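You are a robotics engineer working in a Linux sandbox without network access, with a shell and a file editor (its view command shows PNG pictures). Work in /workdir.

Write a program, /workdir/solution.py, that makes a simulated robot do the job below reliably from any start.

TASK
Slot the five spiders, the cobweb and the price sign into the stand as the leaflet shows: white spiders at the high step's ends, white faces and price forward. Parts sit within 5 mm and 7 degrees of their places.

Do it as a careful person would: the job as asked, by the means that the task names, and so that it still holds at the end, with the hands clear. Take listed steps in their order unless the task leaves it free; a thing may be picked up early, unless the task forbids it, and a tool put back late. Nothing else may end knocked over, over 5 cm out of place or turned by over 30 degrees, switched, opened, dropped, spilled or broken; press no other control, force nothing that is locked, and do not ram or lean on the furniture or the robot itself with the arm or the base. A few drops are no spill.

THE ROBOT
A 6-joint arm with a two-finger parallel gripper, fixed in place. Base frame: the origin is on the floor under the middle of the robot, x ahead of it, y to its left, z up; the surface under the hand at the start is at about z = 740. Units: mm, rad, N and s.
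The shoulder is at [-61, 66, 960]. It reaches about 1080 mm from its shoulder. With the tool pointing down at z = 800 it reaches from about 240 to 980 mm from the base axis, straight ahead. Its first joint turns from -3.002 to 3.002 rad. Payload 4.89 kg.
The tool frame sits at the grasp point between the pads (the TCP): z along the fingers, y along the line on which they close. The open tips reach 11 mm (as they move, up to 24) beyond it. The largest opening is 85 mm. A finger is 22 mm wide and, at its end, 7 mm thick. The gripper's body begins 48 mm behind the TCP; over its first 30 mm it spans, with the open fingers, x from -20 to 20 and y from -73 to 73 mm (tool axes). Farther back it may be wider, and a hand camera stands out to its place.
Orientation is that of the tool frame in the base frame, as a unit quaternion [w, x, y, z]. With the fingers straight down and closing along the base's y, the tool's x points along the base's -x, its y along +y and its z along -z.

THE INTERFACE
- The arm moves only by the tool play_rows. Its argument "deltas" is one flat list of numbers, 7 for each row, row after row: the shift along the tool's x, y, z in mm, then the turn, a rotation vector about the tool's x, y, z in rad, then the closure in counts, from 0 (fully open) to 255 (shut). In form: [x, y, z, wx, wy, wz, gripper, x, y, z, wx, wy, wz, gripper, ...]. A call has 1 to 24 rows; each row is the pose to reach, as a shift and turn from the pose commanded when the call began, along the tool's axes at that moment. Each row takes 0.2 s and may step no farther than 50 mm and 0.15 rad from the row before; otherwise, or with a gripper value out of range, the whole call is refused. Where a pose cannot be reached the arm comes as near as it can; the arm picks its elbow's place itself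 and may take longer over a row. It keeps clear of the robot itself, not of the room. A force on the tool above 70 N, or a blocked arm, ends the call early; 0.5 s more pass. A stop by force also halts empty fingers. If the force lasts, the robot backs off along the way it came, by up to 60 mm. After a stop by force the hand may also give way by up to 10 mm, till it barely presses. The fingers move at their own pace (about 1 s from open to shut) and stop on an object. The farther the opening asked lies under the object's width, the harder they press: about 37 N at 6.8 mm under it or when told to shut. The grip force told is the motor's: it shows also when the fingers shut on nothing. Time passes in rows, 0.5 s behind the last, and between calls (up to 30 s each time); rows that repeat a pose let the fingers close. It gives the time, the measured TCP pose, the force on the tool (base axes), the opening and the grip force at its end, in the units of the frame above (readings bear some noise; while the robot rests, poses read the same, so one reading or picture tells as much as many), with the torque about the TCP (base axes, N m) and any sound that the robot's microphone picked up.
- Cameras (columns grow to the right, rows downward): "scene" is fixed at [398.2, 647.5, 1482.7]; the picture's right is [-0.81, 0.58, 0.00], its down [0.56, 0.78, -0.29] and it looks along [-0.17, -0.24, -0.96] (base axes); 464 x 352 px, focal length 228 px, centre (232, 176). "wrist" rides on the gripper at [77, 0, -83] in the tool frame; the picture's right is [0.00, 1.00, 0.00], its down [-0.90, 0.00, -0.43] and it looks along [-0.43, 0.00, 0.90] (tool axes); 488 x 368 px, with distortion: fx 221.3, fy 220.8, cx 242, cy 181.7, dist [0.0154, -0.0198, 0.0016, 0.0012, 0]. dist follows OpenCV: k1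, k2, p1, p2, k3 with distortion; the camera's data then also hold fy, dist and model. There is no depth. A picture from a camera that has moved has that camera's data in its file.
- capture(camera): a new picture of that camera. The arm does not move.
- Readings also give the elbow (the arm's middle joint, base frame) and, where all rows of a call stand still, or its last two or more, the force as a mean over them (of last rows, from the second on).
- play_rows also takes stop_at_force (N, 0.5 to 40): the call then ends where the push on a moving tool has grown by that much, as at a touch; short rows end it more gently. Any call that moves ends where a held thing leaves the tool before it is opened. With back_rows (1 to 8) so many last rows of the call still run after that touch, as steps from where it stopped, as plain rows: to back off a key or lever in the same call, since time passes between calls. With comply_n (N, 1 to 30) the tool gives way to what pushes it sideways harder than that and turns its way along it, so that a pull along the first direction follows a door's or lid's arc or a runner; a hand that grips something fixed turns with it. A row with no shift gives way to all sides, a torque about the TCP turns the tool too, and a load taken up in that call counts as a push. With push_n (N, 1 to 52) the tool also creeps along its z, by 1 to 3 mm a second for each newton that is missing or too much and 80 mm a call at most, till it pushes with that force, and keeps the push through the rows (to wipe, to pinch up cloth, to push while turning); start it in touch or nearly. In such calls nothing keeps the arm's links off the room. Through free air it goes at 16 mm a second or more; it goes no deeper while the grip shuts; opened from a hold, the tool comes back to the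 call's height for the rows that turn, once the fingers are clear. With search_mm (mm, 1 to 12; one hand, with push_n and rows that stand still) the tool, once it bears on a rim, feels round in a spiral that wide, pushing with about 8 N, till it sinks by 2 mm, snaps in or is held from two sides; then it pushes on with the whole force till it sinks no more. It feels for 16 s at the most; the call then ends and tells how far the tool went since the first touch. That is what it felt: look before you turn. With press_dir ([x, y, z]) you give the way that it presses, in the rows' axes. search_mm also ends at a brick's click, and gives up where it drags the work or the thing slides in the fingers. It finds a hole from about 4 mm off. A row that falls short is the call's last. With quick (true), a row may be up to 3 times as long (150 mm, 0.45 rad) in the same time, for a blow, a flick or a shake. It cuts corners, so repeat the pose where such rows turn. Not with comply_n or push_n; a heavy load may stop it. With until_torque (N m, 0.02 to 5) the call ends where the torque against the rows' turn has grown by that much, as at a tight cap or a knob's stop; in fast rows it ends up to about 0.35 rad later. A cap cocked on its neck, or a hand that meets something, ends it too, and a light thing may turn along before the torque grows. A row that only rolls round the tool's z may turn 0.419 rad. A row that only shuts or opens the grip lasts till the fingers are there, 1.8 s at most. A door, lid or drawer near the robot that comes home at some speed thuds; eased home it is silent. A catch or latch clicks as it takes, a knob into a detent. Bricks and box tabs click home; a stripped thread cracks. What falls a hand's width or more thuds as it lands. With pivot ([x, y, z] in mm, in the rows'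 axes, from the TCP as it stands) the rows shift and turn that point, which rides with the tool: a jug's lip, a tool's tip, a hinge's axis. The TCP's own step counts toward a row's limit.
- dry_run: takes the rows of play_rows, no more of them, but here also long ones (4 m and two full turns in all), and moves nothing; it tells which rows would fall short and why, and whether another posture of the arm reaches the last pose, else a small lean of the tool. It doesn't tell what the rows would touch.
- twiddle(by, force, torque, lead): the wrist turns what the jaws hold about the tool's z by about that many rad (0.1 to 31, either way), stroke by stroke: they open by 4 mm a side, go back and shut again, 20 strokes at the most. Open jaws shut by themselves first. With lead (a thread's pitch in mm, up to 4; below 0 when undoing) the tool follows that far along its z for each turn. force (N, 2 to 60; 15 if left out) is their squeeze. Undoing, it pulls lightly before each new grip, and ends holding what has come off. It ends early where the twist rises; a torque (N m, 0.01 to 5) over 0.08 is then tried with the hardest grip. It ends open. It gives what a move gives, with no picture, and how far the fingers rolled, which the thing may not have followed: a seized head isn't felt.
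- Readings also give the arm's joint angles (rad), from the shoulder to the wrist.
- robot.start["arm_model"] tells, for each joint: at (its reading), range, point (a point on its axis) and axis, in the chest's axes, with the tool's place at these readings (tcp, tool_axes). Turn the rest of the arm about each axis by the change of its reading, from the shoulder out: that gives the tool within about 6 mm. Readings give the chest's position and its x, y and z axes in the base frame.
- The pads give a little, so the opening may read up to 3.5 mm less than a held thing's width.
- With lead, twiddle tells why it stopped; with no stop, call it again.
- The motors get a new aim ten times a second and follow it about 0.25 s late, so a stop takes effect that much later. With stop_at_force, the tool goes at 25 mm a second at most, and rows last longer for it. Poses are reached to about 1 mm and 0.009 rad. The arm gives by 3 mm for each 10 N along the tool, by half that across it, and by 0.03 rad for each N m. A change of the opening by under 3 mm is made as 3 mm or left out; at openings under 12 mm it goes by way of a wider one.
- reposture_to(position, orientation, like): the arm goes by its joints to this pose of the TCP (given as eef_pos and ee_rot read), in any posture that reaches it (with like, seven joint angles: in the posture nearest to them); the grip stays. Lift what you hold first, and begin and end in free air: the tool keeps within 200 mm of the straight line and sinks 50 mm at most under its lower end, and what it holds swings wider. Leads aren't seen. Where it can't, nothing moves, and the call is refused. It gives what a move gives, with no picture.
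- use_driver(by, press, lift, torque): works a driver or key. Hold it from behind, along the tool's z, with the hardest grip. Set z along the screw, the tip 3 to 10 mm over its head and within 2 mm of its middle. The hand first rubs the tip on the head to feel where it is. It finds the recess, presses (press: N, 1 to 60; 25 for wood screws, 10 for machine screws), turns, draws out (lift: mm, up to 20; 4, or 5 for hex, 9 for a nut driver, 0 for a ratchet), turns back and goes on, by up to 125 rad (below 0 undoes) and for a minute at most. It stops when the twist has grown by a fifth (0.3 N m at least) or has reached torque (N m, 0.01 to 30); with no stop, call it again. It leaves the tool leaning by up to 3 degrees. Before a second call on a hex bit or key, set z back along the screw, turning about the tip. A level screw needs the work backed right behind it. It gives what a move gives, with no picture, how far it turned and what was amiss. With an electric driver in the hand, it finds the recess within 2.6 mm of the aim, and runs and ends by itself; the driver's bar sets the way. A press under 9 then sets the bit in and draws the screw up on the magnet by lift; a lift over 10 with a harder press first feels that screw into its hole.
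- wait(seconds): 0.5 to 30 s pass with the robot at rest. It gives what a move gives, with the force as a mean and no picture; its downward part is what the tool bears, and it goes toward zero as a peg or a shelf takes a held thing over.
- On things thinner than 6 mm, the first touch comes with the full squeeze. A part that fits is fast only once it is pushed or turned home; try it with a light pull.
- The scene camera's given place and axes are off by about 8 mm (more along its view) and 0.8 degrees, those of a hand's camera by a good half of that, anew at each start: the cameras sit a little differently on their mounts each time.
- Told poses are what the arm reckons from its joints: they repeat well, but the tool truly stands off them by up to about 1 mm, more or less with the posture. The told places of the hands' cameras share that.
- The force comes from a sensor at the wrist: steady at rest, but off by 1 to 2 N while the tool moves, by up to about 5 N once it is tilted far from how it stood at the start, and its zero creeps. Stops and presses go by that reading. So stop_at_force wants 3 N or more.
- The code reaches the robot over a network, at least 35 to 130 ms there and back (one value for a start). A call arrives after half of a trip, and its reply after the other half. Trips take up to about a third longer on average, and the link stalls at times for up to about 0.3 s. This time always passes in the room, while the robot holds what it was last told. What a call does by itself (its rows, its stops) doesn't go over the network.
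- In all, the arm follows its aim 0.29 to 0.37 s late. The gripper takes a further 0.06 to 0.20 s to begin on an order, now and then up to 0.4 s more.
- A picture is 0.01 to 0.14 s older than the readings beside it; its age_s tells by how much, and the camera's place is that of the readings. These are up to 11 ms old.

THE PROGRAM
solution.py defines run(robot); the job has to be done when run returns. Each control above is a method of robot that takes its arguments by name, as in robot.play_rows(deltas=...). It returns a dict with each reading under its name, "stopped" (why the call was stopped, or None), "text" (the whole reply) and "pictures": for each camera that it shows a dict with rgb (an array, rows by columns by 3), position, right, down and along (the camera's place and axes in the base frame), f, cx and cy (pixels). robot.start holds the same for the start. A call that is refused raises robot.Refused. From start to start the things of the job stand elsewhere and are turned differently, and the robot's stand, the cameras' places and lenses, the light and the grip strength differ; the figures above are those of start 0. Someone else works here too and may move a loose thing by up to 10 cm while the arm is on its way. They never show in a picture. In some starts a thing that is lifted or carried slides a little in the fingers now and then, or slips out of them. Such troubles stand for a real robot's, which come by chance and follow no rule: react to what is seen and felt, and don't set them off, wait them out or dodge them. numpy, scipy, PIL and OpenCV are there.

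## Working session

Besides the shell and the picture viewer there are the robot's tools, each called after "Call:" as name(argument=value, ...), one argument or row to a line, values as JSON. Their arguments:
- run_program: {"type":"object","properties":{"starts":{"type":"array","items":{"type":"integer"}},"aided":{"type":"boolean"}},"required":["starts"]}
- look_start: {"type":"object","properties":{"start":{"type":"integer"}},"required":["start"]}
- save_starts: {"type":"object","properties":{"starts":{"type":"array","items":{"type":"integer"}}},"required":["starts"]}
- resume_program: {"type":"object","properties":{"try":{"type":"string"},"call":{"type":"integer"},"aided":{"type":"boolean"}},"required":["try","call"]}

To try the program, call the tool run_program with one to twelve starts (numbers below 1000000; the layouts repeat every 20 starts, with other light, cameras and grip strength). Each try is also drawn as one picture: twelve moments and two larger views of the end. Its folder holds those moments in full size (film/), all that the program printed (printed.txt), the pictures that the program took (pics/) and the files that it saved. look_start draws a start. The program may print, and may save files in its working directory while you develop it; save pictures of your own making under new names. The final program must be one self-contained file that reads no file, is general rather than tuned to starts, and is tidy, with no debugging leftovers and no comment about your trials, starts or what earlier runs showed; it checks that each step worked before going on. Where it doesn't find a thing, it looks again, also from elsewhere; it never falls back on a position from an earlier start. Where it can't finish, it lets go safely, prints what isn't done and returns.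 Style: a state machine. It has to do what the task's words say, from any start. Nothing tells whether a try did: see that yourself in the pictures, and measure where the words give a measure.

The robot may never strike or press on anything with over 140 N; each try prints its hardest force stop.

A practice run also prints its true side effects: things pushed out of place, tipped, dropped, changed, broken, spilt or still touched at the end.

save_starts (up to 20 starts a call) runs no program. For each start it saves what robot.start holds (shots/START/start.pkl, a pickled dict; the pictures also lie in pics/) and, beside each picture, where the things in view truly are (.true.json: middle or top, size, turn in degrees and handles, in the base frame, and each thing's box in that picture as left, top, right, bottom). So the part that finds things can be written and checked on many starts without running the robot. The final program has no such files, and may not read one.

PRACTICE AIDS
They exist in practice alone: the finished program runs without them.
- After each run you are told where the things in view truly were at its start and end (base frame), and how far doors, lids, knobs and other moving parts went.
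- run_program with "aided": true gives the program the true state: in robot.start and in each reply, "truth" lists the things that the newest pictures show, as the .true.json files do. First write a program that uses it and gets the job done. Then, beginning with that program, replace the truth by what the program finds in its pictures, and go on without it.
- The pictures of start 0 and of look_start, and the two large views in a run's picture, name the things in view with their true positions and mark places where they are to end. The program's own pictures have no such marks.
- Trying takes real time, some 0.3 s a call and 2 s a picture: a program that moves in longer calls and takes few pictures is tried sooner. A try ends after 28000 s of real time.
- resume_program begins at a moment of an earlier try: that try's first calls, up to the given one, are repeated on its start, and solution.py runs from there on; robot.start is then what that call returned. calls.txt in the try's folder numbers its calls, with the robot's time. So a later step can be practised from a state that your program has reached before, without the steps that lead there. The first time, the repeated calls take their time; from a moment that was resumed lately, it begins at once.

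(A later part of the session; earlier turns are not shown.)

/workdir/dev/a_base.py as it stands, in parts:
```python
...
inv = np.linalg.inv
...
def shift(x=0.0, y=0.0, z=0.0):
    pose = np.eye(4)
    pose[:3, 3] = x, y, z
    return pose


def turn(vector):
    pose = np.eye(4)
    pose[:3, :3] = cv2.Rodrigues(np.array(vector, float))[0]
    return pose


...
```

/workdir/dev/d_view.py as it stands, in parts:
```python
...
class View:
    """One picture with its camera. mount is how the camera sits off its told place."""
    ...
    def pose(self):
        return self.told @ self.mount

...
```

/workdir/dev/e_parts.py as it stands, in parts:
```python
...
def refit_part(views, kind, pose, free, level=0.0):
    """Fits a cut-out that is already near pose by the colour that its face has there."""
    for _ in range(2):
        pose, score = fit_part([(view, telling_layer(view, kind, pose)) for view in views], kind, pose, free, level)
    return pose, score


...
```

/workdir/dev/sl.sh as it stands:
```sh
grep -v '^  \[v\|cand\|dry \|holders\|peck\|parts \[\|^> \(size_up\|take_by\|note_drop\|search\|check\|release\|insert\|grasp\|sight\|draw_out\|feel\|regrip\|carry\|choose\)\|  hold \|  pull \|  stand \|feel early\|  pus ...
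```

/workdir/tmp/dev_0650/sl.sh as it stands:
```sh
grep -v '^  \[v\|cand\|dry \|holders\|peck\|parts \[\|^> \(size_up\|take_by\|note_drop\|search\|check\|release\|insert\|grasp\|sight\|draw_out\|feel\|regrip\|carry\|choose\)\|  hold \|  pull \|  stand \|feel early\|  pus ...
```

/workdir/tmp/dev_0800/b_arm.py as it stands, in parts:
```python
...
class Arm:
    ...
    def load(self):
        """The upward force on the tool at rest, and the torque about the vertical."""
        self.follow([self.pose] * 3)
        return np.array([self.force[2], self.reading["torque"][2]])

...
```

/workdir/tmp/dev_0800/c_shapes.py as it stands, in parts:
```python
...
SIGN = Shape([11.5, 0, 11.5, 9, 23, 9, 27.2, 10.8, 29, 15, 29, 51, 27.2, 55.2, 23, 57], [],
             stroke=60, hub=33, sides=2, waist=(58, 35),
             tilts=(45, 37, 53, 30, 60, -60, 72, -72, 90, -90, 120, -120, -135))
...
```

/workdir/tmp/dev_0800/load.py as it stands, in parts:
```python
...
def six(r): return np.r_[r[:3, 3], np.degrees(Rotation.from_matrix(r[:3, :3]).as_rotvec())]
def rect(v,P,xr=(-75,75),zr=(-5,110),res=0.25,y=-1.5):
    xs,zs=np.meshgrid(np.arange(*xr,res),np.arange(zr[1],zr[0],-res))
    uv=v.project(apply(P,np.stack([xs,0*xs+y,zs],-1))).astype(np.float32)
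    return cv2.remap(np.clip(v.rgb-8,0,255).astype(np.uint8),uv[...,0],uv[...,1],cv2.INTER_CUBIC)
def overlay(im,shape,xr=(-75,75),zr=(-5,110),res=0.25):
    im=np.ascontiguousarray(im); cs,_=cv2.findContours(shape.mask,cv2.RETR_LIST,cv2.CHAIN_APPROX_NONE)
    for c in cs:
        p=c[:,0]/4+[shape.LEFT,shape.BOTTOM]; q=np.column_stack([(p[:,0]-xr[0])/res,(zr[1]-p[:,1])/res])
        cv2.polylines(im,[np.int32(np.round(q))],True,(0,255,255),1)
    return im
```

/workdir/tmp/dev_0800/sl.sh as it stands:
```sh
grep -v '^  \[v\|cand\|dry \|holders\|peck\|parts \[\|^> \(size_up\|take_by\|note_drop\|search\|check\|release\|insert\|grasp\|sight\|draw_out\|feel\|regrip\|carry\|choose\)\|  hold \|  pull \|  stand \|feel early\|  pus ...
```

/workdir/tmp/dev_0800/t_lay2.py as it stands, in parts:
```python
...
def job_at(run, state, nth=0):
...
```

```bash
cd /workdir; W=190 sh dev/sl.sh 063_start1062 | head -70; echo -----; W=190 sh dev/sl.sh 063_start1065 | head -120
```

```text
> find_stand None t 0.0 call 0
> calibrate_camera None t 5.2 call 5
cal 5 29 0.15 [2.8639541008709943, 0.903462849251611, 1.096207079037351, -0.0026777036024705284, -0.0012496869560707717, 0.0004709066452768367, 395.2733294100603, 616.619163072327, 739.89964
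> survey None t 40.0 call 26
 chose cobweb [194.66 872.88] [ 0. 41.7 64. ] [ 0. 0. 98.] [180. -0. 0.] roll [-1.15 -1.66 -1.66]
DROP cobweb carry 132.5 moved [-11.85 -37.2 166.9 ]
 FELL 0.34 (([149.8 , 778.89, 851.99]), ([ 90.4 , 165.02])) []
 no route []
 no route []
 FELL 0.38 (([133.25, 744.1 , 845.34]), ([41.02, 49.18])) []
 FELL 0.32 (([118.81, 763.13, 838.47]), ([95.51, 30.52])) []
 FELL 0.32 (([ 92.7 , 766.72, 866.97]), ([ 36.91, 103.18])) []
 no route []
 no route []
 FELL 0.32 (([ 70.75, 859.93, 739.8 ]), ([89.95, 34.75])) []
 no route [([189.8 , 940.85, 979.09]), ([178.65, 910.02, 960.83])]
 no route [([ 148.53, 1042.4 , 960.83])]
 no route []
 FELL 0.0 False []
TROUBLE search the dropped cobweb was not found
> back_off 0 t 329.5 call 118
> survey 0 t 340.4 call 120
 FELL 0.89 (([169.57, 836.07, 825.27]), ([62.52, 27.48])) []
 no route [([199.46, 894.16, 974.46]), ([186.26, 907.71, 957.52])]
 no route [([227.07, 885.03, 974.46])]
 close 0.86 [ 1.13 -0.25 -0.99 -0.22 -0.15 0.18] tilt [62.3 27.7] middle [169.16 836.97 824.36]
 by faces 42 [180. -0. 0.]
 seated 0 0.86 [ 0.32 -0.01 -0.01 -0.92 -0.16 0. ] True 
 chose brown spider [116.37 784.5 ] [95. 1.7 64. ] [45. 0. 32.] [ -0. -45. 0.] roll [2.05 1.48 1.02]
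> return_to_rest 1 t 647.3 call 253
 seated 1 0.88 [-1.21 0. 0.78 -0.27 0.6 -0. ] True 
 chose white spider [154.84 828.39] [-137.6 1.7 64. ] [ 0. 0. 24.] [180. -0. 0.] roll [-1.12 -1.47 -1.47]
DROP white spider carry 727.3 moved [-0.71 0.15 87.1 ]
 chose white spider [155.34 829.83] [-137.6 1.7 64. ] [ 0. 0. 24.] [180. -0. 0.] roll [-1.13 -1.47 -1.47]
 seated 2 0.93 [ 0.24 0. 0.62 0.19 -0.17 -0. ] True 
 chose white spider [647.22 355.32] [137.6 1.7 64. ] [ 0. 0. 24.] [-0. -0. 0.] roll [1.13 1.29 1.29]
 seated 3 0.92 [ 0.18 0. 1.02 -0.18 -0.31 -0. ] True 
 chose brown spider [605.12 313.09] [-105. -59. 19.] [27. 0. 56.] [180. -0. 0.] roll [-2.05 -1.51 -1.55]
 seated 4 0.88 [-1.06 0. 0.4 -0.1 0.1 -0. ] True 
 chose brown spider [689.72 398.06] [105. -59. 19.] [-27. 0. 56.] [180. -0. 0.] roll [-1.98 -1.83 -1.79]
> return_to_rest 5 t 1039.2 call 490
 seated 5 0.88 [-0.28 -0. -0.37 -0.14 -0.27 -0. ] True 
 chose price sign [563.24 271.11] [ 0. -59. 19.] [ 0. 0. 47.] [-0. -0. 0.] roll [1.04 1.47 1.47]
 seated 6 0.93 [ 0.21 0.01 2.86 -0.37 -0.81 0. ] True 
> finish 6 t 1159.2 call 568
END [(0, ''), (1, ''), (2, ''), (3, ''), (4, ''), (5, ''), (6, '')]
-----
> find_stand None t 0.0 call 0
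> calibrate_camera None t 5.1 call 5
cal 5 28 0.14 [-4.7133182304017165, 0.20812885615622384, 2.0158917013754643, -0.0036574536547183335, -0.005165074599480322, -0.007610499686806178, 330.3821233254869, 402.13289670681365, 740.
> survey None t 37.7 call 26
 chose cobweb [ 87.74 723.99] [ 0. 41.7 64. ] [ 0. 0. 98.] [180. -0. 0.] roll [-1.01 -0.02 -0.02]
 seated 0 0.82 [ 0.14 0. -0.31 0.02 0.07 0. ] True 
 chose brown spider [540.86 279.48] [ 0. -59. 19.] [-45. 0. 32.] [180. -45. 0.] roll [-1.97 0.07 0.03]
 seated 1 0.93 [ 0.92 0. 0.31 0.01 -0.75 -0. ] True 
 chose white spider [493.64 241.33] [-137.6 1.7 64. ] [ 0. 0. 24.] [180. -0. 0.] roll [-2.02 0.05 0.05]
 seated 2 0.93 [-0.01 0. 1.1 0.13 -0.1 -0. ] True 
 chose white spider [ 47.51 682.28] [137.6 1.7 64. ] [ 0. 0. 24.] [180. -0. 0.] roll [-0.98 0.1 0.1 ]
 seated 3 0.96 [ 0.45 0. -0.17 -0.04 -0.16 -0. ] True 
 chose brown spider [ 5.69 640.11] [-105. -59. 19.] [27. 0. 56.] [180. -0. 0.] roll [-0.92 0.15 0.16]
 seated 4 0.89 [-0.8 0. -0. -0.2 0.51 -0. ] True 
 chose brown spider [447.28 203.99] [105. -59. 19.] [-27. 0. 56.] [180. -0. 0.] roll [-2.08 0.23 0.22]
 seated 5 0.9 [ 0.31 -0. -0.74 -0.07 -0.64 -0. ] True 
 chose price sign [400.92 166.68] [ 0. -59. 19.] [ 0. 0. 47.] [180. -0. 0.] roll [-2.16 0.18 0.18]
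DROP price sign carry 586.5 moved [-0.98 -0.39 92.4 ]
 FELL 0.93 (([439.81, 182.05, 761.15]), ([ 9.32, 80.88])) []
 close 0.92 [ 0.09 -0.36 0.12 0.27 0.06 0.11] tilt [ 9.61 80.61] middle [439.9 181.95 761.66]
> pinch 6 t 646.7 call 389
 rooms [ 41. 37. 44. 33. 46. 10. 49. 14. 49. 18. -6. -6. -10.]
 down [-0.19 0.79 -0.2 0.23 0.02 -0.2 ] [90. 45. 0.] [-1.4 0.7 1. ]
 pinched 58.0 26.8 [-1.6 0.6 0.5]
> stand_up 6 t 669.5 call 403
DROP price sign stand_up 675.9 moved [ -4.6 48.24 233.59]
 FELL 0.82 (([387.6 , 216.65, 760.18]), ([ 5.72, 84.85])) []
 close 0.81 [-0.69 -0.39 0.41 0.67 2.27 2.28] tilt [ 5.88 84.12] middle [387.32 216.2 760.94]
> pinch 6 t 731.0 call 437
 rooms [ 41. 37. 44. 33. 47. 47. 39. 50. 29. 51. -28. -28. 0.]
 down [ 0.03 -1.19 0.35 -0.2 -0.28 0.1 ] [90. 45. 0.] [-0.2 -1.3 -1.3]
 pinched 48.4 0.7 [-0.8 -1.2 1.5]
 FELL 0.83 (([392.83, 214.26, 760.48]), ([ 4.47, 93.99])) []
 close 0.81 [ 3.38 0.12 63.14 -2.25 -171.81 2. ] tilt [ 5.46 84.54] middle [389.35 219.73 760.54]
> pinch 6 t 809.1 call 477
 rooms [ 40. 36. 43. 32. 46. 46. 38. 49. 29. 50. -27. -27. 0.]
 down [ 0.44 -1.66 0.37 -0.19 0.01 -0.37] [90. 37. 0.] [ 0.8 -2.2 -1.2]
 pinched 48.4 0.7 [ 0.3 -2.1 0.8]
 FELL 0.82 (([391.84, 222.31, 759.53]), ([ 5.63, 85.92])) []
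 close 0.8 [ 0.53 -0.93 0.33 1.15 -0.79 1.6 ] tilt [ 7.57 84.71] middle [391.51 222.26 761.03]
> pinch 6 t 888.7 call 517
 rooms [-48. -65. -23. -73. 3. 3. 42. 42. 38. 38. 0. 0. 0.]
 down [-0.08 0.85 0.34 -0.12 0.17 0.09] [-90. -60. 0.] [ 1. -1.7 0. ]
 pinched 47.3 2.6 [-3.9 -1.2 1.8]
 FELL 0.82 (([394.75, 218.47, 760.19]), ([ 4.18, 85.82])) []
 close 0.8 [ 0.38 -0.66 -0. 1.41 -0.07 0.21] tilt [ 5.6 84.41] middle [394.47 218.73 761.55]
> pinch 6 t 968.1 call 562
> drag 6 t 968.1 call 562
 drags -78 [-0.97 -0.26 0. ] 90 20
 on it [ 0.67 -0.03 0.88 -0.1 -0.06 0.25] [-0.3 0.1 0.5]
 dragged [-28.89 -6.9 -4.78] [0.5 0. 2.2]
 dragged [-57.79 -15. -15.68] [ 0. 0.3 -0.3]
 dragged [-85.59 -23. -24.48] [ 2.6 -1. 6.1]
 FELL 0.81 (([376.47, 211.88, 761.88]), ([13.85, 88.13])) []
 close 0.79 [ 3.6 3.56 62.27 4.95 -175.23 8.15] tilt [10.78 87.61] middle [378.99 217.02 761.57]
> pinch 6 t 1055.0 call 599
 rooms [-58. -66. -43. -64. -24. -24. 15. 15. 35. 38. -20. -20. -31.]
 lays [-28, -28, -28, -28]
 down [ 0.2 -0.14 -0.38 -0.34 0.2 -0.17] [90. 72. 0.] [-0.2 -1.1 -0.4]
 pinched 45.6 4.0 [-6.9 -0.6 10.1]
 FELL 0.83 (([385.96, 210.2 , 760.88]), ([ 5.8 , 95.27])) []
 close 0.81 [ 2.12 -0.42 62.89 -2.12 -174.15 0.01] tilt [ 5.44 84.58] middle [382.29 215.07 760.74]
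> pinch 6 t 1151.4 call 653
 rooms [ 40. 36. 43. 32. 46. 46. 36. 49. 27. 50. -26. -26. -1.]
 down [-1.15 0.06 0.35 -0.32 0.26 -0.09] [90. 45. 0.] [-0.4 -1.5 -0.3]
 pinched 49.6 16.7 [-0.1 -2.7 2.9]
DROP price sign pinch 1173.8 moved [-27.92 74.77 5.53]
 FELL 0.83 (([383.97, 217.31, 760.54]), ([ 6.48, 96.46])) []
 close 0.8 [ 2.34 0.21 62.92 -4.03 -173.09 0.85] tilt [ 7.49 83.12] middle [379.45 221.52 759.84]
> pinch 6 t 1230.0 call 695
 rooms [37. 33. 40. 29. 42. 42. 28. 46. 18. 46. -7. -7. 0.]
 down [ 0.59 1.15 0.18 0.17 -0.04 -0.02] [90. 37. 0.] [ 1.1 -0.9 -1. ]
DROP price sign pinch 1253.4 moved [-35.58 79.35 7.18]
 FELL 0.94 (([372.42, 226.84, 757.6 ]), ([ 8.92, 87.98])) []
 close 0.94 [-0.1 0.05 -0.05 0.36 0.24 -0.5 ] tilt [ 9.49 87.58] middle [372.37 226.81 757.74]
> pinch 6 t 1308.8 call 732
> drag 6 t 1308.8 call 732
 drags -52 [-0.87 -0.5 0. ] 90 7
 on it [-0.1 0.14 -0.42 -0.17 0.19 -0.02] [-0.6 0. 1.7]
 dragged [-25.21 -14.97 -0.68] [0.5 1. 2.4]
 dragged [-51.91 -29.47 -12.38] [-0.5 -0.6 -0.6]
 dragged [-77.31 -44.57 -19.48] [0.5 1.5 3.5]
 FELL 0.81 (([350.28, 213.23, 757.84]), ([ 7.84, 93.46])) []
 close 0.8 [-2.74 -1.55 -0.58 -1.01 5.41 -2.54] tilt [10.57 93.67] middle [350.25 212.56 758.98]
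> pinch 6 t 1399.6 call 770
 rooms [ 0. -1. 0. -28. 0. 0. 0. 0. 25. 0. -10. -10. -11.]
 lays [-30, -30, -30, -30]
 down [-0.27 0.96 -0.51 0.2 0.22 0.07] [90. 90. 0.] [-0.4 -0.6 -0.1]
DROP price sign pinch 1422.3 moved [-45.43 46.69 -18.72]
 FELL 0.95 (([354.75, 214.32, 757.51]), ([ 9.54, 88.12])) []
 close 0.95 [-0.09 0.19 0.01 0.58 0.19 -0.18] tilt [ 9.85 87.52] middle [354.75 214.34 757.6 ]
> pinch 6 t 1473.8 call 814
 rooms [ 23. 19. 23. 15. 22. -11. 19. -13. 18. -16. -20. -20. -29.]
 down [-0.55 1.37 0.53 0.36 0.33 0.11] [90. 45. 0.] [-2. 0.7 0.6]
 pinched 58.0 26.6 [-3.2 1. 2. ]
> stand_up 6 t 1497.9 call 828
 in hand True 0.78 [ 0.58 -0. -0.7 0. 0.15 0. ] 58.0
 stood [ 0.48 -1.67 -10.2 -2.15 0.01 -0.22] [-0.7 -1.9 6.8]
 seated 6 0.94 [ 0.29 0.01 3.69 -0.3 1.42 -0. ] True 
> finish 6 t 1552.2 call 863
END [(0, ''), (1, ''), (2, ''), (3, ''), (4, ''), (5, ''), (6, '')]
```

```bash
cd /workdir/dev; sed -n 608,680p f_job.py; cat e_parts.py
```

```text
    def search(self):
        """Looks for a cut-out that lies or leans round where it was last known to be."""
        self.limit("find what was dropped", 12)
        kind, last = self.part.kind, apply(self.fallen, Z * self.part.shape.hub)
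        lost = upright(*last[:2], self.table, polar(last)[1])
        self.arm.jaws = OPEN
        standing = [part.pose for part in self.loose] + [self.seat_of(slot) for slot in self.placed]
        places = apply(lost, [[0, 0, 0], [0, 0, 0], [-120, 0, 0], [0, 200, 0], [0, -200, 0], [150, 0, 0]])
        for number, place in enumerate(places):
            views = self.views_across(place, yaw_of(self.fallen)) if number == 1 else self.views_round(place, 330)
            score, pose = find_fallen(views, kind, place, 160, standing)
            trace('  FELL', round(score, 2), pose is not None and (apply(pose, Z * self.part.shape.height / 2), np.degrees(np.arccos([-pose[2, 1], pose[2, 2]]))), [(t['centre'], t['yaw'], t['tilt']) for t in _T['truth'] or [] if _KIND.get(t['name']) == self.part.kind and t['tilt'] not in range(86, 95)], 'from', last)  #D
            if score > FOUND[kind]:
                self.fallen = pose
                return self.size_up
        raise Trouble(f"the dropped {kind} was not found")

    def room_for(self, tool, hand=WIDE_HAND):
        """How much room the hand and the arm have, coming straight down to a pose."""
        known, beyond = self.obstacles()
        return min(lowest(tool, hand[hand[:, 2] < -15]) - self.table - 6, clearance(tool, hand, beyond) + 2,
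                   *(clearance(shift(z=height) @ tool, hand, known) for height in (0, 20, 50, 90)),
                   arm_clearance(tool, known), leeway(tool))

    def cramped(self, tool):
        """Whether the arm may brush against the leaflet at a pose."""
        return arm_clearance(tool, self.obstacles()[1]) < 10

    def fronts(self, pose):
        """A pose of the fallen cut-out, each way round that it may go into its slot."""
        return [pose @ turn(Z * np.pi * back) for back in (False, True)
                if back != self.face_shows or self.part.kind in ALIKE_BEHIND]

    def face_grips(self, pose):
        """The ways with room to take a cut-out at pose by its faces: the grip, and how deep it goes."""
        shape, seat = self.part.shape, self.seat_of(self.slot)
        if np.linalg.norm((pose - seat)[:3, 3]) < 13:       # in its slot: as it was put there
            tool = upright(*seat[:3, 3], yaw_of(pose)) @ self.last_grip
            if leeway(tool) > 2:
                yield inv(pose) @ tool, 40
        top = shift(z=shape.crown - CARRY_TIPS[self.part.kind]) @ self.carry_grip
        grips = [(shape.alike[sector] @ shift(z=-depth) @ top, depth)
                 for sector, depth in product((0, 1, -1) if shape is COBWEB else [0], (42, 33, 25, 19, 15, 11))]
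        for grip, depth in grips + [(self.last_grip, 40)]:
            if min(self.room_for(pose @ grip @ shift(z=-back), SLIM_HAND) for back in (0, depth + 20)) > 2:
                yield grip, depth

    def holders(self, grip):
        """Where a pinched cut-out can be stood, best first: the mouth, and the rails if it is not a slot."""
        if self.part.shape is COBWEB or grip[2, 2] > -0.45:
            return iter(())
        places = [(self.stand @ shift(*SLOTS[slot]), None) for kind, slot in self.todo()
                  if SHAPES[kind] is self.part.shape]
        places += [(rail @ shift(z=RAIL_DEPTH), rail) for rail in self.rails
                   if all(np.linalg.norm((rail - part.pose)[:3, 3]) > 30 for part in self.loose)]
        ranked = []
        for (place, rail), yaw in product(places, (0, np.pi)):
            mouth = place @ turn(Z * yaw)
            foot = mouth @ shift(z=-SLOT_DEPTH)
            room, done = self.room_for(foot @ grip), any(map(self.is_seated, self.fronts(foot)))
            if room > 4 and (done or rail is not None or any(any(self.face_grips(way)) for way in self.fronts(foot))):
                cost = 25 * self.cramped(foot @ grip) - min(room, 20) - 20 * done - 10 * (rail is None)
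                ranked.append((cost, mouth, rail))
        trace('  holders', [(round(r[0]), r[2] is None) for r in sorted(ranked, key=RANK)[:5]])  #D
        return ((mouth, rail) for _, mouth, rail in sorted(ranked, key=RANK)
                if all(self.route(mouth @ shift(0, y, z) @ grip) for y, z in ((0, -SLOT_DEPTH), (-30, 60))))

    def lays(self, grip):
        """Where a pinched cut-out can be laid so as to take it better, best first.

        The cobweb is leant on the high step, with its top jutting out. The others lie flat.
        """
        (front, back, height), shape = STEPS[1], self.part.shape
# ---------------------------------------------------------------- finding the cut-outs

LIKE_ENOUGH = {"cobweb": 0.45, "brown spider": 0.55, "white spider": 0.55, "price sign": 0.7}
SURE = {"cobweb": 0.42, "brown spider": 0.6, "white spider": 0.6, "price sign": 0.8}
FOUND = {"cobweb": 0.48, "brown spider": 0.58, "white spider": 0.58, "price sign": 0.77}    # after a fall


def face_layer(view, kind):
    """The picture as one number that is high on this kind's face."""
    red, _, blue = np.moveaxis(view.rgb, -1, 0)
    return blue if kind == "white spider" else red - blue


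def likeness(values, cover):
    values, cover = values - values.mean(), cover - cover.mean()
    return values @ cover / (np.linalg.norm(cover) * np.sqrt(values @ values + 9 * len(values)))


def face_value(view, layer, kind, pose):
    """A layer's usual value on the face of a cut-out at pose."""
    points, cover = SHAPES[kind].template(2, 2, 1.5)
    return np.median(view.sample(layer, apply(pose, points[cover > 0.85 * cover.max()])))


def telling_layer(view, kind, pose):
    """The mix of a picture's colours that best tells the face at pose from what is round it."""
    tints = view.red / 0.12, view.blue / 0.15, np.log(view.light) / 0.7
    unlike = sum((tint - face_value(view, tint, kind, pose)) ** 2 for tint in tints)
    layers = np.array([100 / (1 + unlike), *np.moveaxis(view.rgb, -1, 0)], np.float32)
    points, cover = SHAPES[kind].template(2, 2, 1.5)
    values = np.array([view.sample(layer, apply(pose, points)) for layer in layers])
    spread = np.cov(values, cover)
    mix = np.linalg.solve(spread[:4, :4] + 20 * np.eye(4), spread[:4, 4])
    return np.tensordot(mix / (np.linalg.norm(mix) + 1e-9), layers, 1)


def face_tints(views, kind, pose):
    """How red and how blue the face at pose is, in the picture that faces it best."""
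    view = min(views, key=lambda view: apply(inv(pose), view.pose[:3, 3])[1])
    return (face_value(view, layer, kind, pose) for layer in (view.red, view.blue))


def right_colour(views, kind, pose):
    red, blue = face_tints(views, kind, pose)
    return {"cobweb": blue < -0.08 and red < 0.45, "white spider": abs(blue) < 0.3 and red < 0.15,
            "brown spider": blue < -0.3 and 0.15 < red < 0.6, "price sign": blue < -0.5 and red < 0.3}[kind]


def agreement(sights, kind, pose, blur):
    """How well a cut-out at pose fits these sights, each a view and a layer of its picture."""
    points, cover = SHAPES[kind].template(2, 2, blur, 12 if pose[2, 2] > 0.97 else -6)     # rails hide the tab
    points = apply(pose, points)
    eyes = np.array([view.pose[:3, 3] for view, _ in sights]) - points.mean(0)
    facing = np.maximum(-eyes @ pose[:3, 1] / np.linalg.norm(eyes, axis=1), 0.2)
    return np.average([likeness(view.sample(layer, points), cover) for view, layer in sights], weights=facing)


def fit_part(sights, kind, pose, free, level=0.0):
    """Shifts and turns a cut-out, about these of its six axes at a level, till it fits the sights."""
    scale, pivot = np.array([1, 1, 1, 0.015, 0.015, 0.015]), shift(z=level)
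    for blur in (3.0, 1.5):
        soft = [(view, cv2.GaussianBlur(layer, (0, 0), blur / 3)) for view, layer in sights]

        def moved(values):
            six = np.zeros(6)
            six[list(free)] = values
            return pose @ pivot @ shift(*six[:3]) @ turn((six * scale)[3:]) @ inv(pivot)

        def cost(values):
            return 2e-4 * values @ values - agreement(soft, kind, moved(values), blur)

        simplex = np.vstack([np.zeros(len(free)), np.eye(len(free)) * blur / 2])
        best = minimize(cost, simplex[0], method="Nelder-Mead",
                        options={"initial_simplex": simplex, "xatol": 0.03, "fatol": 1e-3})
        pose = moved(best.x)
    return pose, -best.fun


def refit_part(views, kind, pose, free, level=0.0):
    """Fits a cut-out that is already near pose by the colour that its face has there."""
    for _ in range(2):
        pose, score = fit_part([(view, telling_layer(view, kind, pose)) for view in views], kind, pose, free, level)
    return pose, score


def rail_yaw(view, pose):
    """Which way the empty rails run, round a cut-out that stands alone on its board."""
    x, y = np.meshgrid(np.arange(-34, 35, 2.0), np.arange(-40, 140, 0.4))
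    grid, layer = np.stack([x, y, 0 * x + RAIL_DEPTH], -1), np.log(view.rgb[..., 2])
    yaws = yaw_of(pose) + rad(np.arange(-4, 4, 0.1))
    edges = [np.diff(view.sample(layer, apply(upright(*pose[:3, 3], yaw), grid)), axis=0) for yaw in yaws]
    sharpness = (np.clip(edges, -0.15, 0.15).mean(2) ** 2).sum(1)
    return yaws[uniform_filter1d(sharpness, 5).argmax()]


def fit_groove(view, mouth):
    """Corrects the pose of empty rails' mouth by their dark groove and front. None if these do not show."""
    xs, ys = np.arange(-70, 70.1, 2.0), np.arange(-40, 40.1, 0.25)
    grid = np.stack([*np.meshgrid(xs, ys, indexing="ij"), np.zeros((len(xs), len(ys)))], -1)
    layer, best = np.log(view.rgb.mean(2)), (0.42, None)
    for twist in rad(np.arange(-8, 8.1, 0.5)):
        pose = mouth @ turn(Z * twist)
        light = uniform_filter1d(view.sample(layer, apply(pose, grid)), 8, axis=1)
        far, near, front = (np.roll(light, round(-4 * y), 1) for y in (4, -4, -9.5))
        match = np.tanh(np.minimum(far, near) - light) + 0.4 * np.tanh(2 * (near - front))
        match = uniform_filter1d(match, 39, axis=0, mode="constant")[:, 42:-42]
        i, j = np.unravel_index(match.argmax(), match.shape)
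        best = max(best, (match[i, j], pose @ shift(xs[i], ys[j + 42])), key=RANK)
    trace('  groove', round(best[0], 2), np.zeros(6) if best[1] is None else six(inv(mouth) @ best[1]))  #D
    return best[1]


def scan_parts(view, kind, middle, reach, lean=0.0, roll=0.0, cell=2.5):
    """Slides a cut-out on its edge, leant back and rolled aside by so much, over a square round middle.

    Gives the best poses.
    """
    points, cover = SHAPES[kind].template(5, 5 if kind == "cobweb" else 7, 3.0)
    leant = turn(X * -lean) @ turn(Y * roll)
    leant[2, 3] = -apply(leant, SHAPES[kind].outline[:, [0, 0, 1]] * [1, 0, 1])[:, 2].min()
    points = apply(leant, points)
    points[:, 2] = points[:, 2].round()
    cover = (cover - cover.mean()) / np.linalg.norm(cover - cover.mean())
    count, border = 2 * int(reach / cell), int(np.hypot(*points.T[:2]).max() / cell) + 2
    line = (np.arange(count + 2 * border) - count / 2 - border) * cell
    ground = np.stack([*np.meshgrid(line, line, indexing="ij"), np.zeros((len(line),) * 2)], -1) + middle
    layer = cv2.GaussianBlur(face_layer(view, kind), (0, 0), 0.8)
    levels = {z: view.sample(layer, ground + Z * z) for z in set(points[:, 2])}
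    squares = {z: level * level for z, level in levels.items()}
    ground = ground[border:-border, border:-border]
    to_eye = view.pose[:3, 3] - ground
    best, best_yaw = np.zeros((2, count, count))
    for yaw in rad(np.arange(0, 360, 4)):
        facing = -to_eye @ (turn(Z * yaw) @ leant)[:3, 1] > (0.15 + 0.6 * lean) * to_eye[..., 2]
        if facing.mean() < 0.05:
            continue
        total, square, match = np.zeros((3, count, count), np.float32)
        steps = np.round(apply(turn(Z * yaw), points)[:, :2] / cell).astype(int) + border
        for (i, j), z, weight in zip(steps, points[:, 2], cover):
            window = np.s_[i:i + count, j:j + count]
            total += levels[z][window]
            square += squares[z][window]
            match += weight * levels[z][window]
        score = facing * match / np.sqrt(np.abs(square - total ** 2 / len(cover)) + 25 * len(cover))
        best_yaw[score > best] = yaw
        best = np.maximum(best, score)
    peaks = np.argwhere((best == cv2.dilate(best, np.ones((11, 11)))) & (best > 0.25))
    peaks = sorted(map(tuple, peaks), key=lambda peak: -best[peak])[:8]
    return [upright(*ground[peak], best_yaw[peak]) @ leant for peak in peaks]


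def find_parts(view, middle, reach, kinds):
    """The standing cut-outs that a picture shows round middle: score, kind and pose of each."""
    found = []
    for kind in kinds:
        for guess in scan_parts(view, kind, middle, reach):
            pose, score = fit_part([(view, face_layer(view, kind))], kind, guess, (0, 1, 5))
            if score > LIKE_ENOUGH[kind] and right_colour([view], kind, pose):
                found.append((score, kind, pose))
    return found


def lying(toward, tilt, spin):
    """A cut-out laid on its back, spun round, and tilted about a level axis."""
    return turn(turn(Z * toward)[:3, 0] * tilt) @ turn(Z * spin) @ turn(X * -np.pi / 2)


def scan_fallen(view, layer, shape, middle, reach, cell=3.0):
    """Slides a cut-out, turned and tilted every way, over a square round middle.

    Gives the best poses of its middle, with the face that shows as its front.
    """
    line = np.arange(-reach - 90, reach + 90, cell)
    x, y = np.meshgrid(line, line)
    image = view.sample(layer, np.stack([x, y, 0 * x], -1) + middle)
    image += 6 * (-1) ** np.indices(image.shape).sum(0)     # keeps plain ground from matching
    mask = cv2.GaussianBlur(np.float32(shape.mask), (0, 0), 1.5 * shape.GRAIN)
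    centre = np.array([-shape.LEFT, shape.height / 2 - shape.BOTTOM]) * shape.GRAIN
    ray = (middle - view.pose[:3, 3]) / (middle - view.pose[:3, 3])[2]
    found = []
    spins = rad(np.arange(0, 360 / len(shape.alike), 12))
    for tilt, count, base in ((0, 1, 0), (0, 1, 20), (0, 1, 64), (12, 6, 5), (27, 8, 5), (45, 10, 10), (62, 12, 10)):
        above = view.pose[2, 3] - middle[2]
        scale = above / (above - base - np.sin(rad(tilt)) * shape.height / 2) / cell
        for toward, spin in product(np.arange(count) * 2 * np.pi / count, spins):
            lie = lying(toward, rad(tilt), spin)
            flat = (lie[:2, [0, 2]] - np.outer(ray[:2], lie[2, [0, 2]])) * scale
            half = np.int32(np.abs((shape.outline - [0, shape.height / 2]) @ flat.T).max(0) + 3)
            warp = np.column_stack([flat / shape.GRAIN, half - flat @ centre / shape.GRAIN])
            scores = cv2.matchTemplate(image, cv2.warpAffine(mask, warp, 2 * half + 1), cv2.TM_CCOEFF_NORMED)
            _, score, _, corner = cv2.minMaxLoc(scores)
            if abs(np.linalg.det(flat / scale)) > 0.4:
                found.append((score, shift(*middle + np.r_[line[corner + half], 0]) @ lie))
    poses = []
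    for _, pose in sorted(found, key=RANK, reverse=True)[:150]:
        if all(np.abs(pose - other)[:3].dot([1, 1, 1, 0.03]).max() > 0.9 for other in poses):
            poses.append(pose)
    return poses[:12]


def strokes(views, shape):
    """Sights that show only what is no wider than a cut-out's strokes: by tint, then by brightness."""
    brush = np.ones((shape.stroke + 1,) * 2)
    for face in ("brown spider", "white spider"):
        layers = [cv2.morphologyEx(face_layer(view, face), cv2.MORPH_TOPHAT, brush) for view in views]
        yield [(view, cv2.GaussianBlur(layer, (0, 0), 1.0)) for view, layer in zip(views, layers)]


def lying_guesses(views, kind, middle, reach):
    """Score, sights and pose of each way that a cut-out may lie round middle."""
    shape = SHAPES[kind]
    for sights in strokes(views, shape):
        for view, layer in sights:
            for pose in scan_fallen(view, layer, shape, middle, reach):
                ray = (pose - view.pose)[:3, 3] / (pose - view.pose)[2, 3]
                poses = [shift(*ray * height) @ pose @ shift(z=-shape.height / 2) for height in range(0, 115, 6)]
                scores = [agreement(sights, kind, pose, 3.0) for pose in poses]
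                yield max(scores), sights, poses[np.argmax(scores)]


def leaning_guesses(views, kind, middle, reach):
    """Score, sights and pose of each way that a cut-out may lean steeply round middle."""
    sights = [(view, cv2.GaussianBlur(face_layer(view, kind), (0, 0), 1.0)) for view in views]
    ways = [*product(range(8, 57, 4), [0]), *product((0, 16), (-45, -30, -15, 15, 30, 45))]
    for view, (lean, roll) in product(views, rad(ways)):
        for pose in scan_parts(view, kind, middle + Z * RAIL_FLOOR, reach / 2, lean, roll)[:3]:
            yield agreement(sights, kind, pose, 3.0), sights, pose


def crossings(layer):
    """The two pixels of a picture where the most bright lines cross."""
    arms = []
    for angle in rad(np.arange(0, 360, 5)):
        brush = np.zeros((41, 41), np.float32)
        u, v = np.int32(np.round(20 + np.outer([np.cos(angle), np.sin(angle)], np.arange(4, 20, 0.5))))
        np.add.at(brush, (v, u), 1 / len(u))
        arms.append(cv2.filter2D(layer, -1, brush))
    lines = np.minimum(arms[:36], arms[36:])
    ridges = lines - (np.roll(lines, 3, 0) + np.roll(lines, -3, 0)) / 2
    ridges *= lines == maximum_filter1d(lines, 5, axis=0, mode="wrap")
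    score = np.sort(ridges, axis=0)[-4:-1].sum(0)
    v, u = np.nonzero(score == cv2.dilate(score, np.ones((25, 25))))
    return np.column_stack([u, v])[np.argsort(-score[v, u])[:2]]


def web_guesses(views, table):
    """Score, sights and pose of each way that the cobweb may lie or lean, wherever its hub shows."""
    points, cover = COBWEB.template(5, 5, 2.5)
    inner = np.linalg.norm(points - Z * COBWEB.hub, axis=1) < 56
    points, cover = points[inner] - Z * COBWEB.hub, cover[inner] - cover[inner].mean()
    lies = [lying(toward, tilt, spin) for tilt, spin in rad([*product(range(0, 91, 10), np.arange(0, 45, 7.5))])
            for toward in np.linspace(0, 2 * np.pi, int(36 * np.sin(tilt)) + 1, endpoint=False)]
    turned = np.array([apply(lie, points) for lie in lies])
    for view, layer in chain(*strokes(views, COBWEB)):
        for pixel in crossings(layer):
            hubs = np.vstack([view.on_level(pixel, table + height) for height in range(2, 120, 14)])
            values = np.array([view.sample(layer, turned + hub) for hub in hubs])
            scores = values @ cover / np.linalg.norm(cover) / np.sqrt(len(cover) * (values.var(-1) + 9))
            hub, lie = np.unravel_index(scores.argmax(), scores.shape)
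            yield scores.max(), [(view, layer)], shift(*hubs[hub]) @ lies[lie] @ shift(z=-COBWEB.hub)


def refit_fallen(views, kind, pose):
    """Fits a fallen cut-out that is already near pose, whichever way its tab points."""
    sights = [(view, telling_layer(view, kind, pose)) for view in views]
    poses = sorted((pose @ alike for alike in SHAPES[kind].alike), key=lambda pose: agreement(sights, kind, pose, 3.0))
    return max((refit_part(views, kind, pose, range(6), SHAPES[kind].hub) for pose in poses[-2:]), key=SCORE)


def find_fallen(views, kind, middle, reach, others):
    """Score and pose of a cut-out lying or leaning round middle, other than those at known poses."""
    shape, best = SHAPES[kind], (0.0, None)

    def possible(pose):
        red, blue = face_tints(views, kind, pose)
        apart = all(np.linalg.norm(apply(pose - other, Z * shape.hub)) > 15 for other in others)
        return apart and red < 0.55 and blue < 0.2      # neither orange cloth nor the stand

    scans = [scan(views, kind, middle, reach) for scan in (lying_guesses, leaning_guesses)]
    for guesses in [web_guesses(views, middle[2])] if shape is COBWEB else scans:
        ranked = sorted(guesses, key=RANK, reverse=True)
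        for _, sights, pose in islice((guess for guess in ranked if possible(guess[2])), 8):
            pose, _ = fit_part(sights, kind, pose, range(6), shape.hub)
            pose, score = refit_fallen([view for view, _ in sights], kind, pose)
            trace('    cand', round(_, 2), round(score, 2), apply(pose, Z * shape.hub), np.degrees(np.arccos(-pose[2, 1])).round())  #D
            if score > best[0] and possible(pose):
                best = score, pose
            if best[0] > 0.8:
                return best
    return best


def measure_held(view, shape, pose, reach):
    """How far a held cut-out, seen edge-on over purple, lies off a pose, along its x.

    It shows as a dark band, and the band's end tells. None if no clear end is within reach.
    """
    eye = apply(inv(pose), view.pose[:3, 3])
    side = -np.sign((pose[:3, 0] @ view.pose[:3, 1]))       # the picture's top is at this side

    def bearings(points):
        return np.arctan2(side * (points[:, 0] - eye[0]), eye[2] - points[:, 2])

    rim = shape.rim(0.25)
    end = rim[bearings(rim).argmax()]
    distance = np.hypot(*(end - eye)[::2])
    angles = bearings(rim).max() + np.arange(-reach, reach, 0.2) / distance
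    ys = np.arange(-10, 10.1, 0.2)
    fan = np.column_stack([eye[0] + side * distance * np.sin(angles), 0 * angles,
                           eye[2] - distance * np.cos(angles)])
    points = apply(pose, fan[:, None] + ys[:, None] * Y)
    blue, purple = view.sample(view.rgb[..., 2], points), view.sample(view.purple, points)
    dark = np.clip(1 - blue / np.maximum(grey_closing(blue, (1, 45), mode="nearest"), 1), 0, 1)
    column = len(ys) // 2
    along = dark[:, column - 4:column + 5].mean(1)
    last = np.cumsum(along - 0.3).argmax()
    if not 30 <= last < len(along) - 20:
        return None
    core = blue[last - 15:last + 15, column - 4:column + 5].mean(1)
    inside, outside = core[:5].mean(), core[-5:].mean()
    if inside > 0.6 * outside or purple[last + 14, column] < 0.5:
        return None
    angle = np.interp(last - 15.5 + ((outside - core) / (outside - inside)).sum(), range(len(angles)), angles)
    return side * (side * (eye[0] - rim[:, 0]) + np.tan(angle) * (eye[2] - rim[:, 2])).min()
```

```bash
cd /workdir/runs; grep -n -E "^> |\[v0|cand|FELL|close" 063_start1065/log.txt | sed -n '/stand_up 6 t 669/,/pinch 6 t 809/p' | cut -c1-150; cat ../dev/t_lay2.py
```

```text
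239:> stand_up 6 t 669.5 call 403
242:> note_drop 6 t 675.9 call 407
243:  [v049]
245:> search 6 t 681.5 call 411
246:  [v050]
247:  [v051]
248:  [v052]
249:    cand 0.79 0.82 [389.23 212.48 760.59] 6.0
250:  FELL 0.82 (array([387.6 , 216.65, 760.18]), array([ 5.72, 84.85])) [] from [417.29 219.67 773.04]
251:> size_up 6 t 702.8 call 424
252:  [v053]
253:  [v054]
254:  [v055]
255:  close 0.81 [-0.69 -0.39  0.41  0.67  2.27  2.28] tilt [ 5.88 84.12] middle [387.32 216.2  760.94]
256:> take_by_faces 6 t 731.0 call 437
257:> pinch 6 t 731.0 call 437
262:  [v056]
263:> search 6 t 757.5 call 451
264:  [v057]
265:  [v058]
266:  [v059]
267:    cand 0.79 0.83 [390.82 218.27 760.17] 4.0
268:  FELL 0.83 (array([392.83, 214.26, 760.48]), array([ 4.47, 93.99])) [] from [388.78 211.97 761.4 ]
269:> size_up 6 t 781.6 call 464
270:  [v060]
271:  [v061]
272:  [v062]
273:  close 0.81 [   3.38    0.12   63.14   -2.25 -171.81    2.  ] tilt [ 5.46 84.54] middle [389.35 219.73 760.54]
274:> take_by_faces 6 t 809.1 call 477
275:> pinch 6 t 809.1 call 477
exec(open('load.py').read())
def job_at(run, state, nth=0):
    ls=[l.split() for l in open('../runs/%s/log.txt'%run) if l.startswith('> '+state+' ')]
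    d,name,jaws=pickle.load(open('../runs/%s/s%03d.pkl'%(run,int(ls[nth][-1])),'rb'))
    class R: start={}
    j=Job(R)
    def live(v):
        if isinstance(v,tuple) and len(v)==3 and isinstance(v[0],str) and v[0]=='PART':
            p=Part(v[2]['kind'],v[2]['pose']); return p
        if isinstance(v,list): return [live(x) for x in v]
        return v
    j.__dict__.update({k:live(v) for k,v in d.items()}); j.route=lambda p: True
    return j
if __name__=='__main__':
  for run in ('040_start101','040_start106'):
    j=job_at(run,'pinch'); print(run,j.stand[:3,3],np.degrees(yaw_of(j.stand)),'fallen',j.fallen[:3,3],j.fallen[:3,2])
    G=pinches(COBWEB); print([round(j.room_for(j.fallen@g)) for g in G])
    (front, back, height) = STEPS[1]; shape=COBWEB
    leant = turn(X * rad(-54)) @ shift(0, -1.5, -height / np.cos(rad(54)))
    places = [upright(0, edge, height, yaw) @ leant for edge, yaw in ((front, 0), (back, np.pi))]
    rails = np.array(j.rails + [part.pose for part in j.loose])[:, :3, 3]
    for x, place in product((0, -100, 100), places):
        pose = j.stand @ shift(x) @ place
        aside = np.linalg.norm(rails[:, None] - apply(pose, shape.rim(15)), axis=2).min() - 70
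        print(x,[round(j.room_for(pose@g)) for g in G],round(aside),round(polar(apply(pose, Z * shape.hub))[0] - 300),[round(j.room_for(pose@grip_at(0,150,s)@shift(z=-30),SLIM_HAND)) for s in (1,-1)])
```

```bash
cd /workdir/dev; cat > t_q.py <<'EOF'
__name__='x'
exec(open('t_lay2.py').read())
run='063_start1065'
def V(n):
    d=pickle.load(open(f'../runs/{run}/v%03d.pkl'%n,'rb')); return View(d['pic'],d['mount'])
views=[V(n) for n in (53,54,55)]
j=job_at(run,'pinch',1); pose=j.fallen
ims=[]
for q in range(4):
    p=pose@shift(z=33)@turn(Y*q*np.pi/2)@shift(z=-33)
    p,s=refit_part(views,'price sign',p,range(6),33)
    print(q,round(s,3),six(inv(pose)@p))
    ims.append(np.hstack([overlay(rect(v,p,(-50,50),(-20,80)),SIGN,(-50,50),(-20,80)) for v in views]))
cv2.imwrite('/workdir/tmp/a.png',np.vstack(ims[:2])[:,:,::-1])
EOF
python t_q.py
```

```text
0 0.81 [-0.33 -0.1   0.02  0.16  0.87  1.  ]
1 0.784 [-31.24  -0.42  34.72   2.27  97.6    0.21]
2 0.802 [ -2.51  -1.85  63.58   3.25 177.58   1.03]
3 0.938 [ 28.98  -0.36  21.27   0.98 -73.35  -4.19]
```

View /workdir/tmp/a.png

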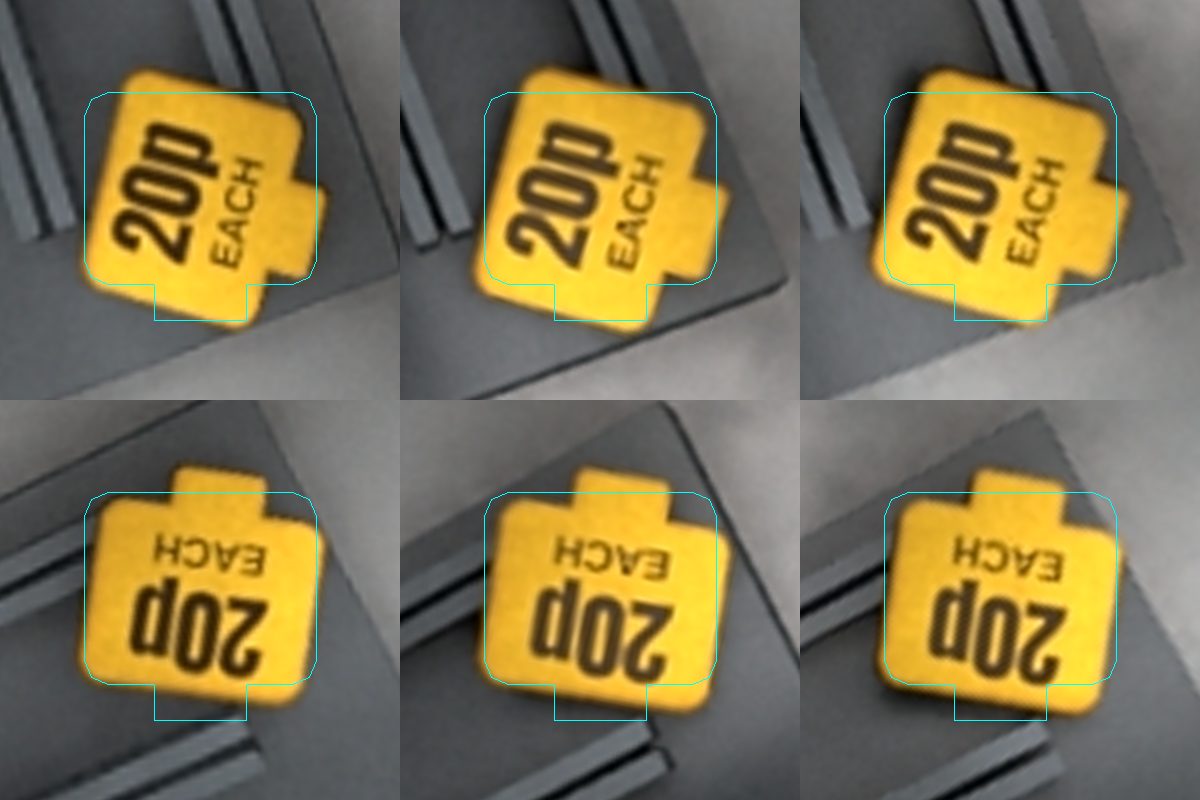

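```bash
cd /workdir/runs; sed -n '/DROP cobweb/,/by faces/p' 063_start1062/log.txt | cut -c1-170 | grep -v "dry" | head -120 | awk '!/cand/ || (++n % 4 == 1)'
```

```text
DROP cobweb carry 132.5 moved [-11.85 -37.2  166.9 ]
> note_drop 0 t 132.5 call 61
  [v013]
  parts [('whi', array([156., 829.]), -41, 0.91), ('whi', array([647., 356.]), -45, 0.88), ('bro', array([117., 785.]), -41, 0.91), ('bro', array([690., 398.]), -45, 0.9)
> search 0 t 140.0 call 65
  [v014]
  [v015]
  [v016]
    cand 0.31 0.94 [164.97 821.87 843.74] 69.0
    cand 0.23 0.22 [107.56 812.56 756.66] 68.0
  FELL 0.34 (array([149.8 , 778.89, 851.99]), array([ 90.4 , 165.02])) [] from [184.1 837.5 838.4]
  [v017]
  [v018]
  no route []
  no route []
    cand 0.1 0.32 [ 90.65 781.1  861.71] 42.0
    cand 0.05 0.26 [177.58 803.73 805.42] 83.0
  FELL 0.38 (array([133.25, 744.1 , 845.34]), array([41.02, 49.18])) [] from [184.1 837.5 838.4]
  [v019]
  [v020]
  [v021]
    cand 0.29 0.28 [138.39 898.38 750.02] 83.0
    cand 0.11 0.3 [478.13 812.03 809.13] 75.0
  FELL 0.32 (array([118.81, 763.13, 838.47]), array([95.51, 30.52])) [] from [184.1 837.5 838.4]
  [v022]
  [v023]
  [v024]
    cand 0.39 0.92 [164.6  830.57 839.73] 62.0
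    cand 0.15 0.19 [209.66 805.76 745.29] 53.0
  FELL 0.32 (array([ 92.7 , 766.72, 866.97]), array([ 36.91, 103.18])) [] from [184.1 837.5 838.4]
  [v025]
  no route []
  no route []
    cand 0.07 0.3 [146.56 817.53 855.09] 53.0
  FELL 0.32 (array([ 70.75, 859.93, 739.8 ]), array([89.95, 34.75])) [] from [184.1 837.5 838.4]
  no route [array([189.8 , 940.85, 979.09]), array([178.65, 910.02, 960.83])]
  no route [array([ 148.53, 1042.4 ,  960.83])]
  no route []
  FELL 0.0 False [] from [184.1 837.5 838.4]
TROUBLE search the dropped cobweb was not found
> back_off 0 t 329.5 call 118
> survey 0 t 340.4 call 120
  [v026]
  parts [('whi', array([647., 355.]), -45, 0.89), ('bro', array([690., 398.]), -45, 0.89), ('bro', array([605., 313.]), -45, 0.63)]
  [v027]
  parts [('whi', array([647., 355.]), -45, 0.89), ('whi', array([155., 828.]), -41, 0.85), ('bro', array([690., 398.]), -45, 0.89), ('bro', array([117., 785.]), -41, 0.77
  [v028]
  parts [('whi', array([647., 355.]), -45, 0.89), ('whi', array([155., 828.]), -41, 0.85), ('bro', array([690., 398.]), -45, 0.89), ('bro', array([117., 785.]), -41, 0.77
  [v029]
  parts [('whi', array([647., 355.]), -45, 0.89), ('whi', array([155., 828.]), -41, 0.85), ('bro', array([117., 785.]), -41, 0.91), ('bro', array([690., 398.]), -45, 0.89
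  [v030]
  parts [('whi', array([647., 355.]), -45, 0.89), ('whi', array([155., 828.]), -41, 0.85), ('bro', array([117., 785.]), -41, 0.91), ('pri', array([564., 271.]), -46, 0.9)
  [v031]
  parts [('whi', array([647., 355.]), -45, 0.89), ('whi', array([155., 828.]), -42, 0.87), ('bro', array([117., 785.]), -41, 0.91), ('pri', array([564., 271.]), -46, 0.9)
  [v032]
  parts [('whi', array([647., 355.]), -45, 0.89), ('whi', array([155., 828.]), -42, 0.87), ('bro', array([117., 785.]), -41, 0.91), ('pri', array([564., 271.]), -46, 0.9)
  [v033]
  parts [('whi', array([647., 355.]), -45, 0.89), ('whi', array([155., 828.]), -42, 0.87), ('bro', array([117., 785.]), -41, 0.91), ('pri', array([564., 271.]), -46, 0.9)
  [v034]
  parts [('whi', array([647., 355.]), -45, 0.89), ('whi', array([155., 828.]), -42, 0.87), ('bro', array([116., 785.]), -41, 0.92), ('pri', array([564., 271.]), -46, 0.9)
  [v035]
  parts [('whi', array([647., 355.]), -45, 0.89), ('whi', array([155., 828.]), -42, 0.87), ('bro', array([116., 785.]), -41, 0.92), ('pri', array([563., 271.]), -45, 0.92
  [v036]
  parts [('whi', array([647., 355.]), -45, 0.89), ('whi', array([155., 828.]), -42, 0.87), ('bro', array([116., 785.]), -41, 0.92), ('pri', array([563., 271.]), -45, 0.92
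  [v037]
  parts [('whi', array([647., 355.]), -45, 0.89), ('whi', array([155., 828.]), -42, 0.87), ('bro', array([116., 785.]), -41, 0.92), ('pri', array([563., 271.]), -45, 0.92
> search 0 t 468.4 call 169
  [v038]
  [v039]
  [v040]
    cand 0.28 0.89 [164.63 830.57 839.46] 63.0
  FELL 0.89 (array([169.57, 836.07, 825.27]), array([62.52, 27.48])) [] from [184.1 837.5 838.4]
> size_up 0 t 497.6 call 182
  [v041]
  no route [array([199.46, 894.16, 974.46]), array([186.26, 907.71, 957.52])]
  no route [array([227.07, 885.03, 974.46])]
  close 0.86 [ 1.13 -0.25 -0.99 -0.22 -0.15  0.18] tilt [62.3 27.7] middle [169.16 836.97 824.36]
> take_by_faces 0 t 519.1 call 187
  by faces 42 [180.  -0.   0.]
```

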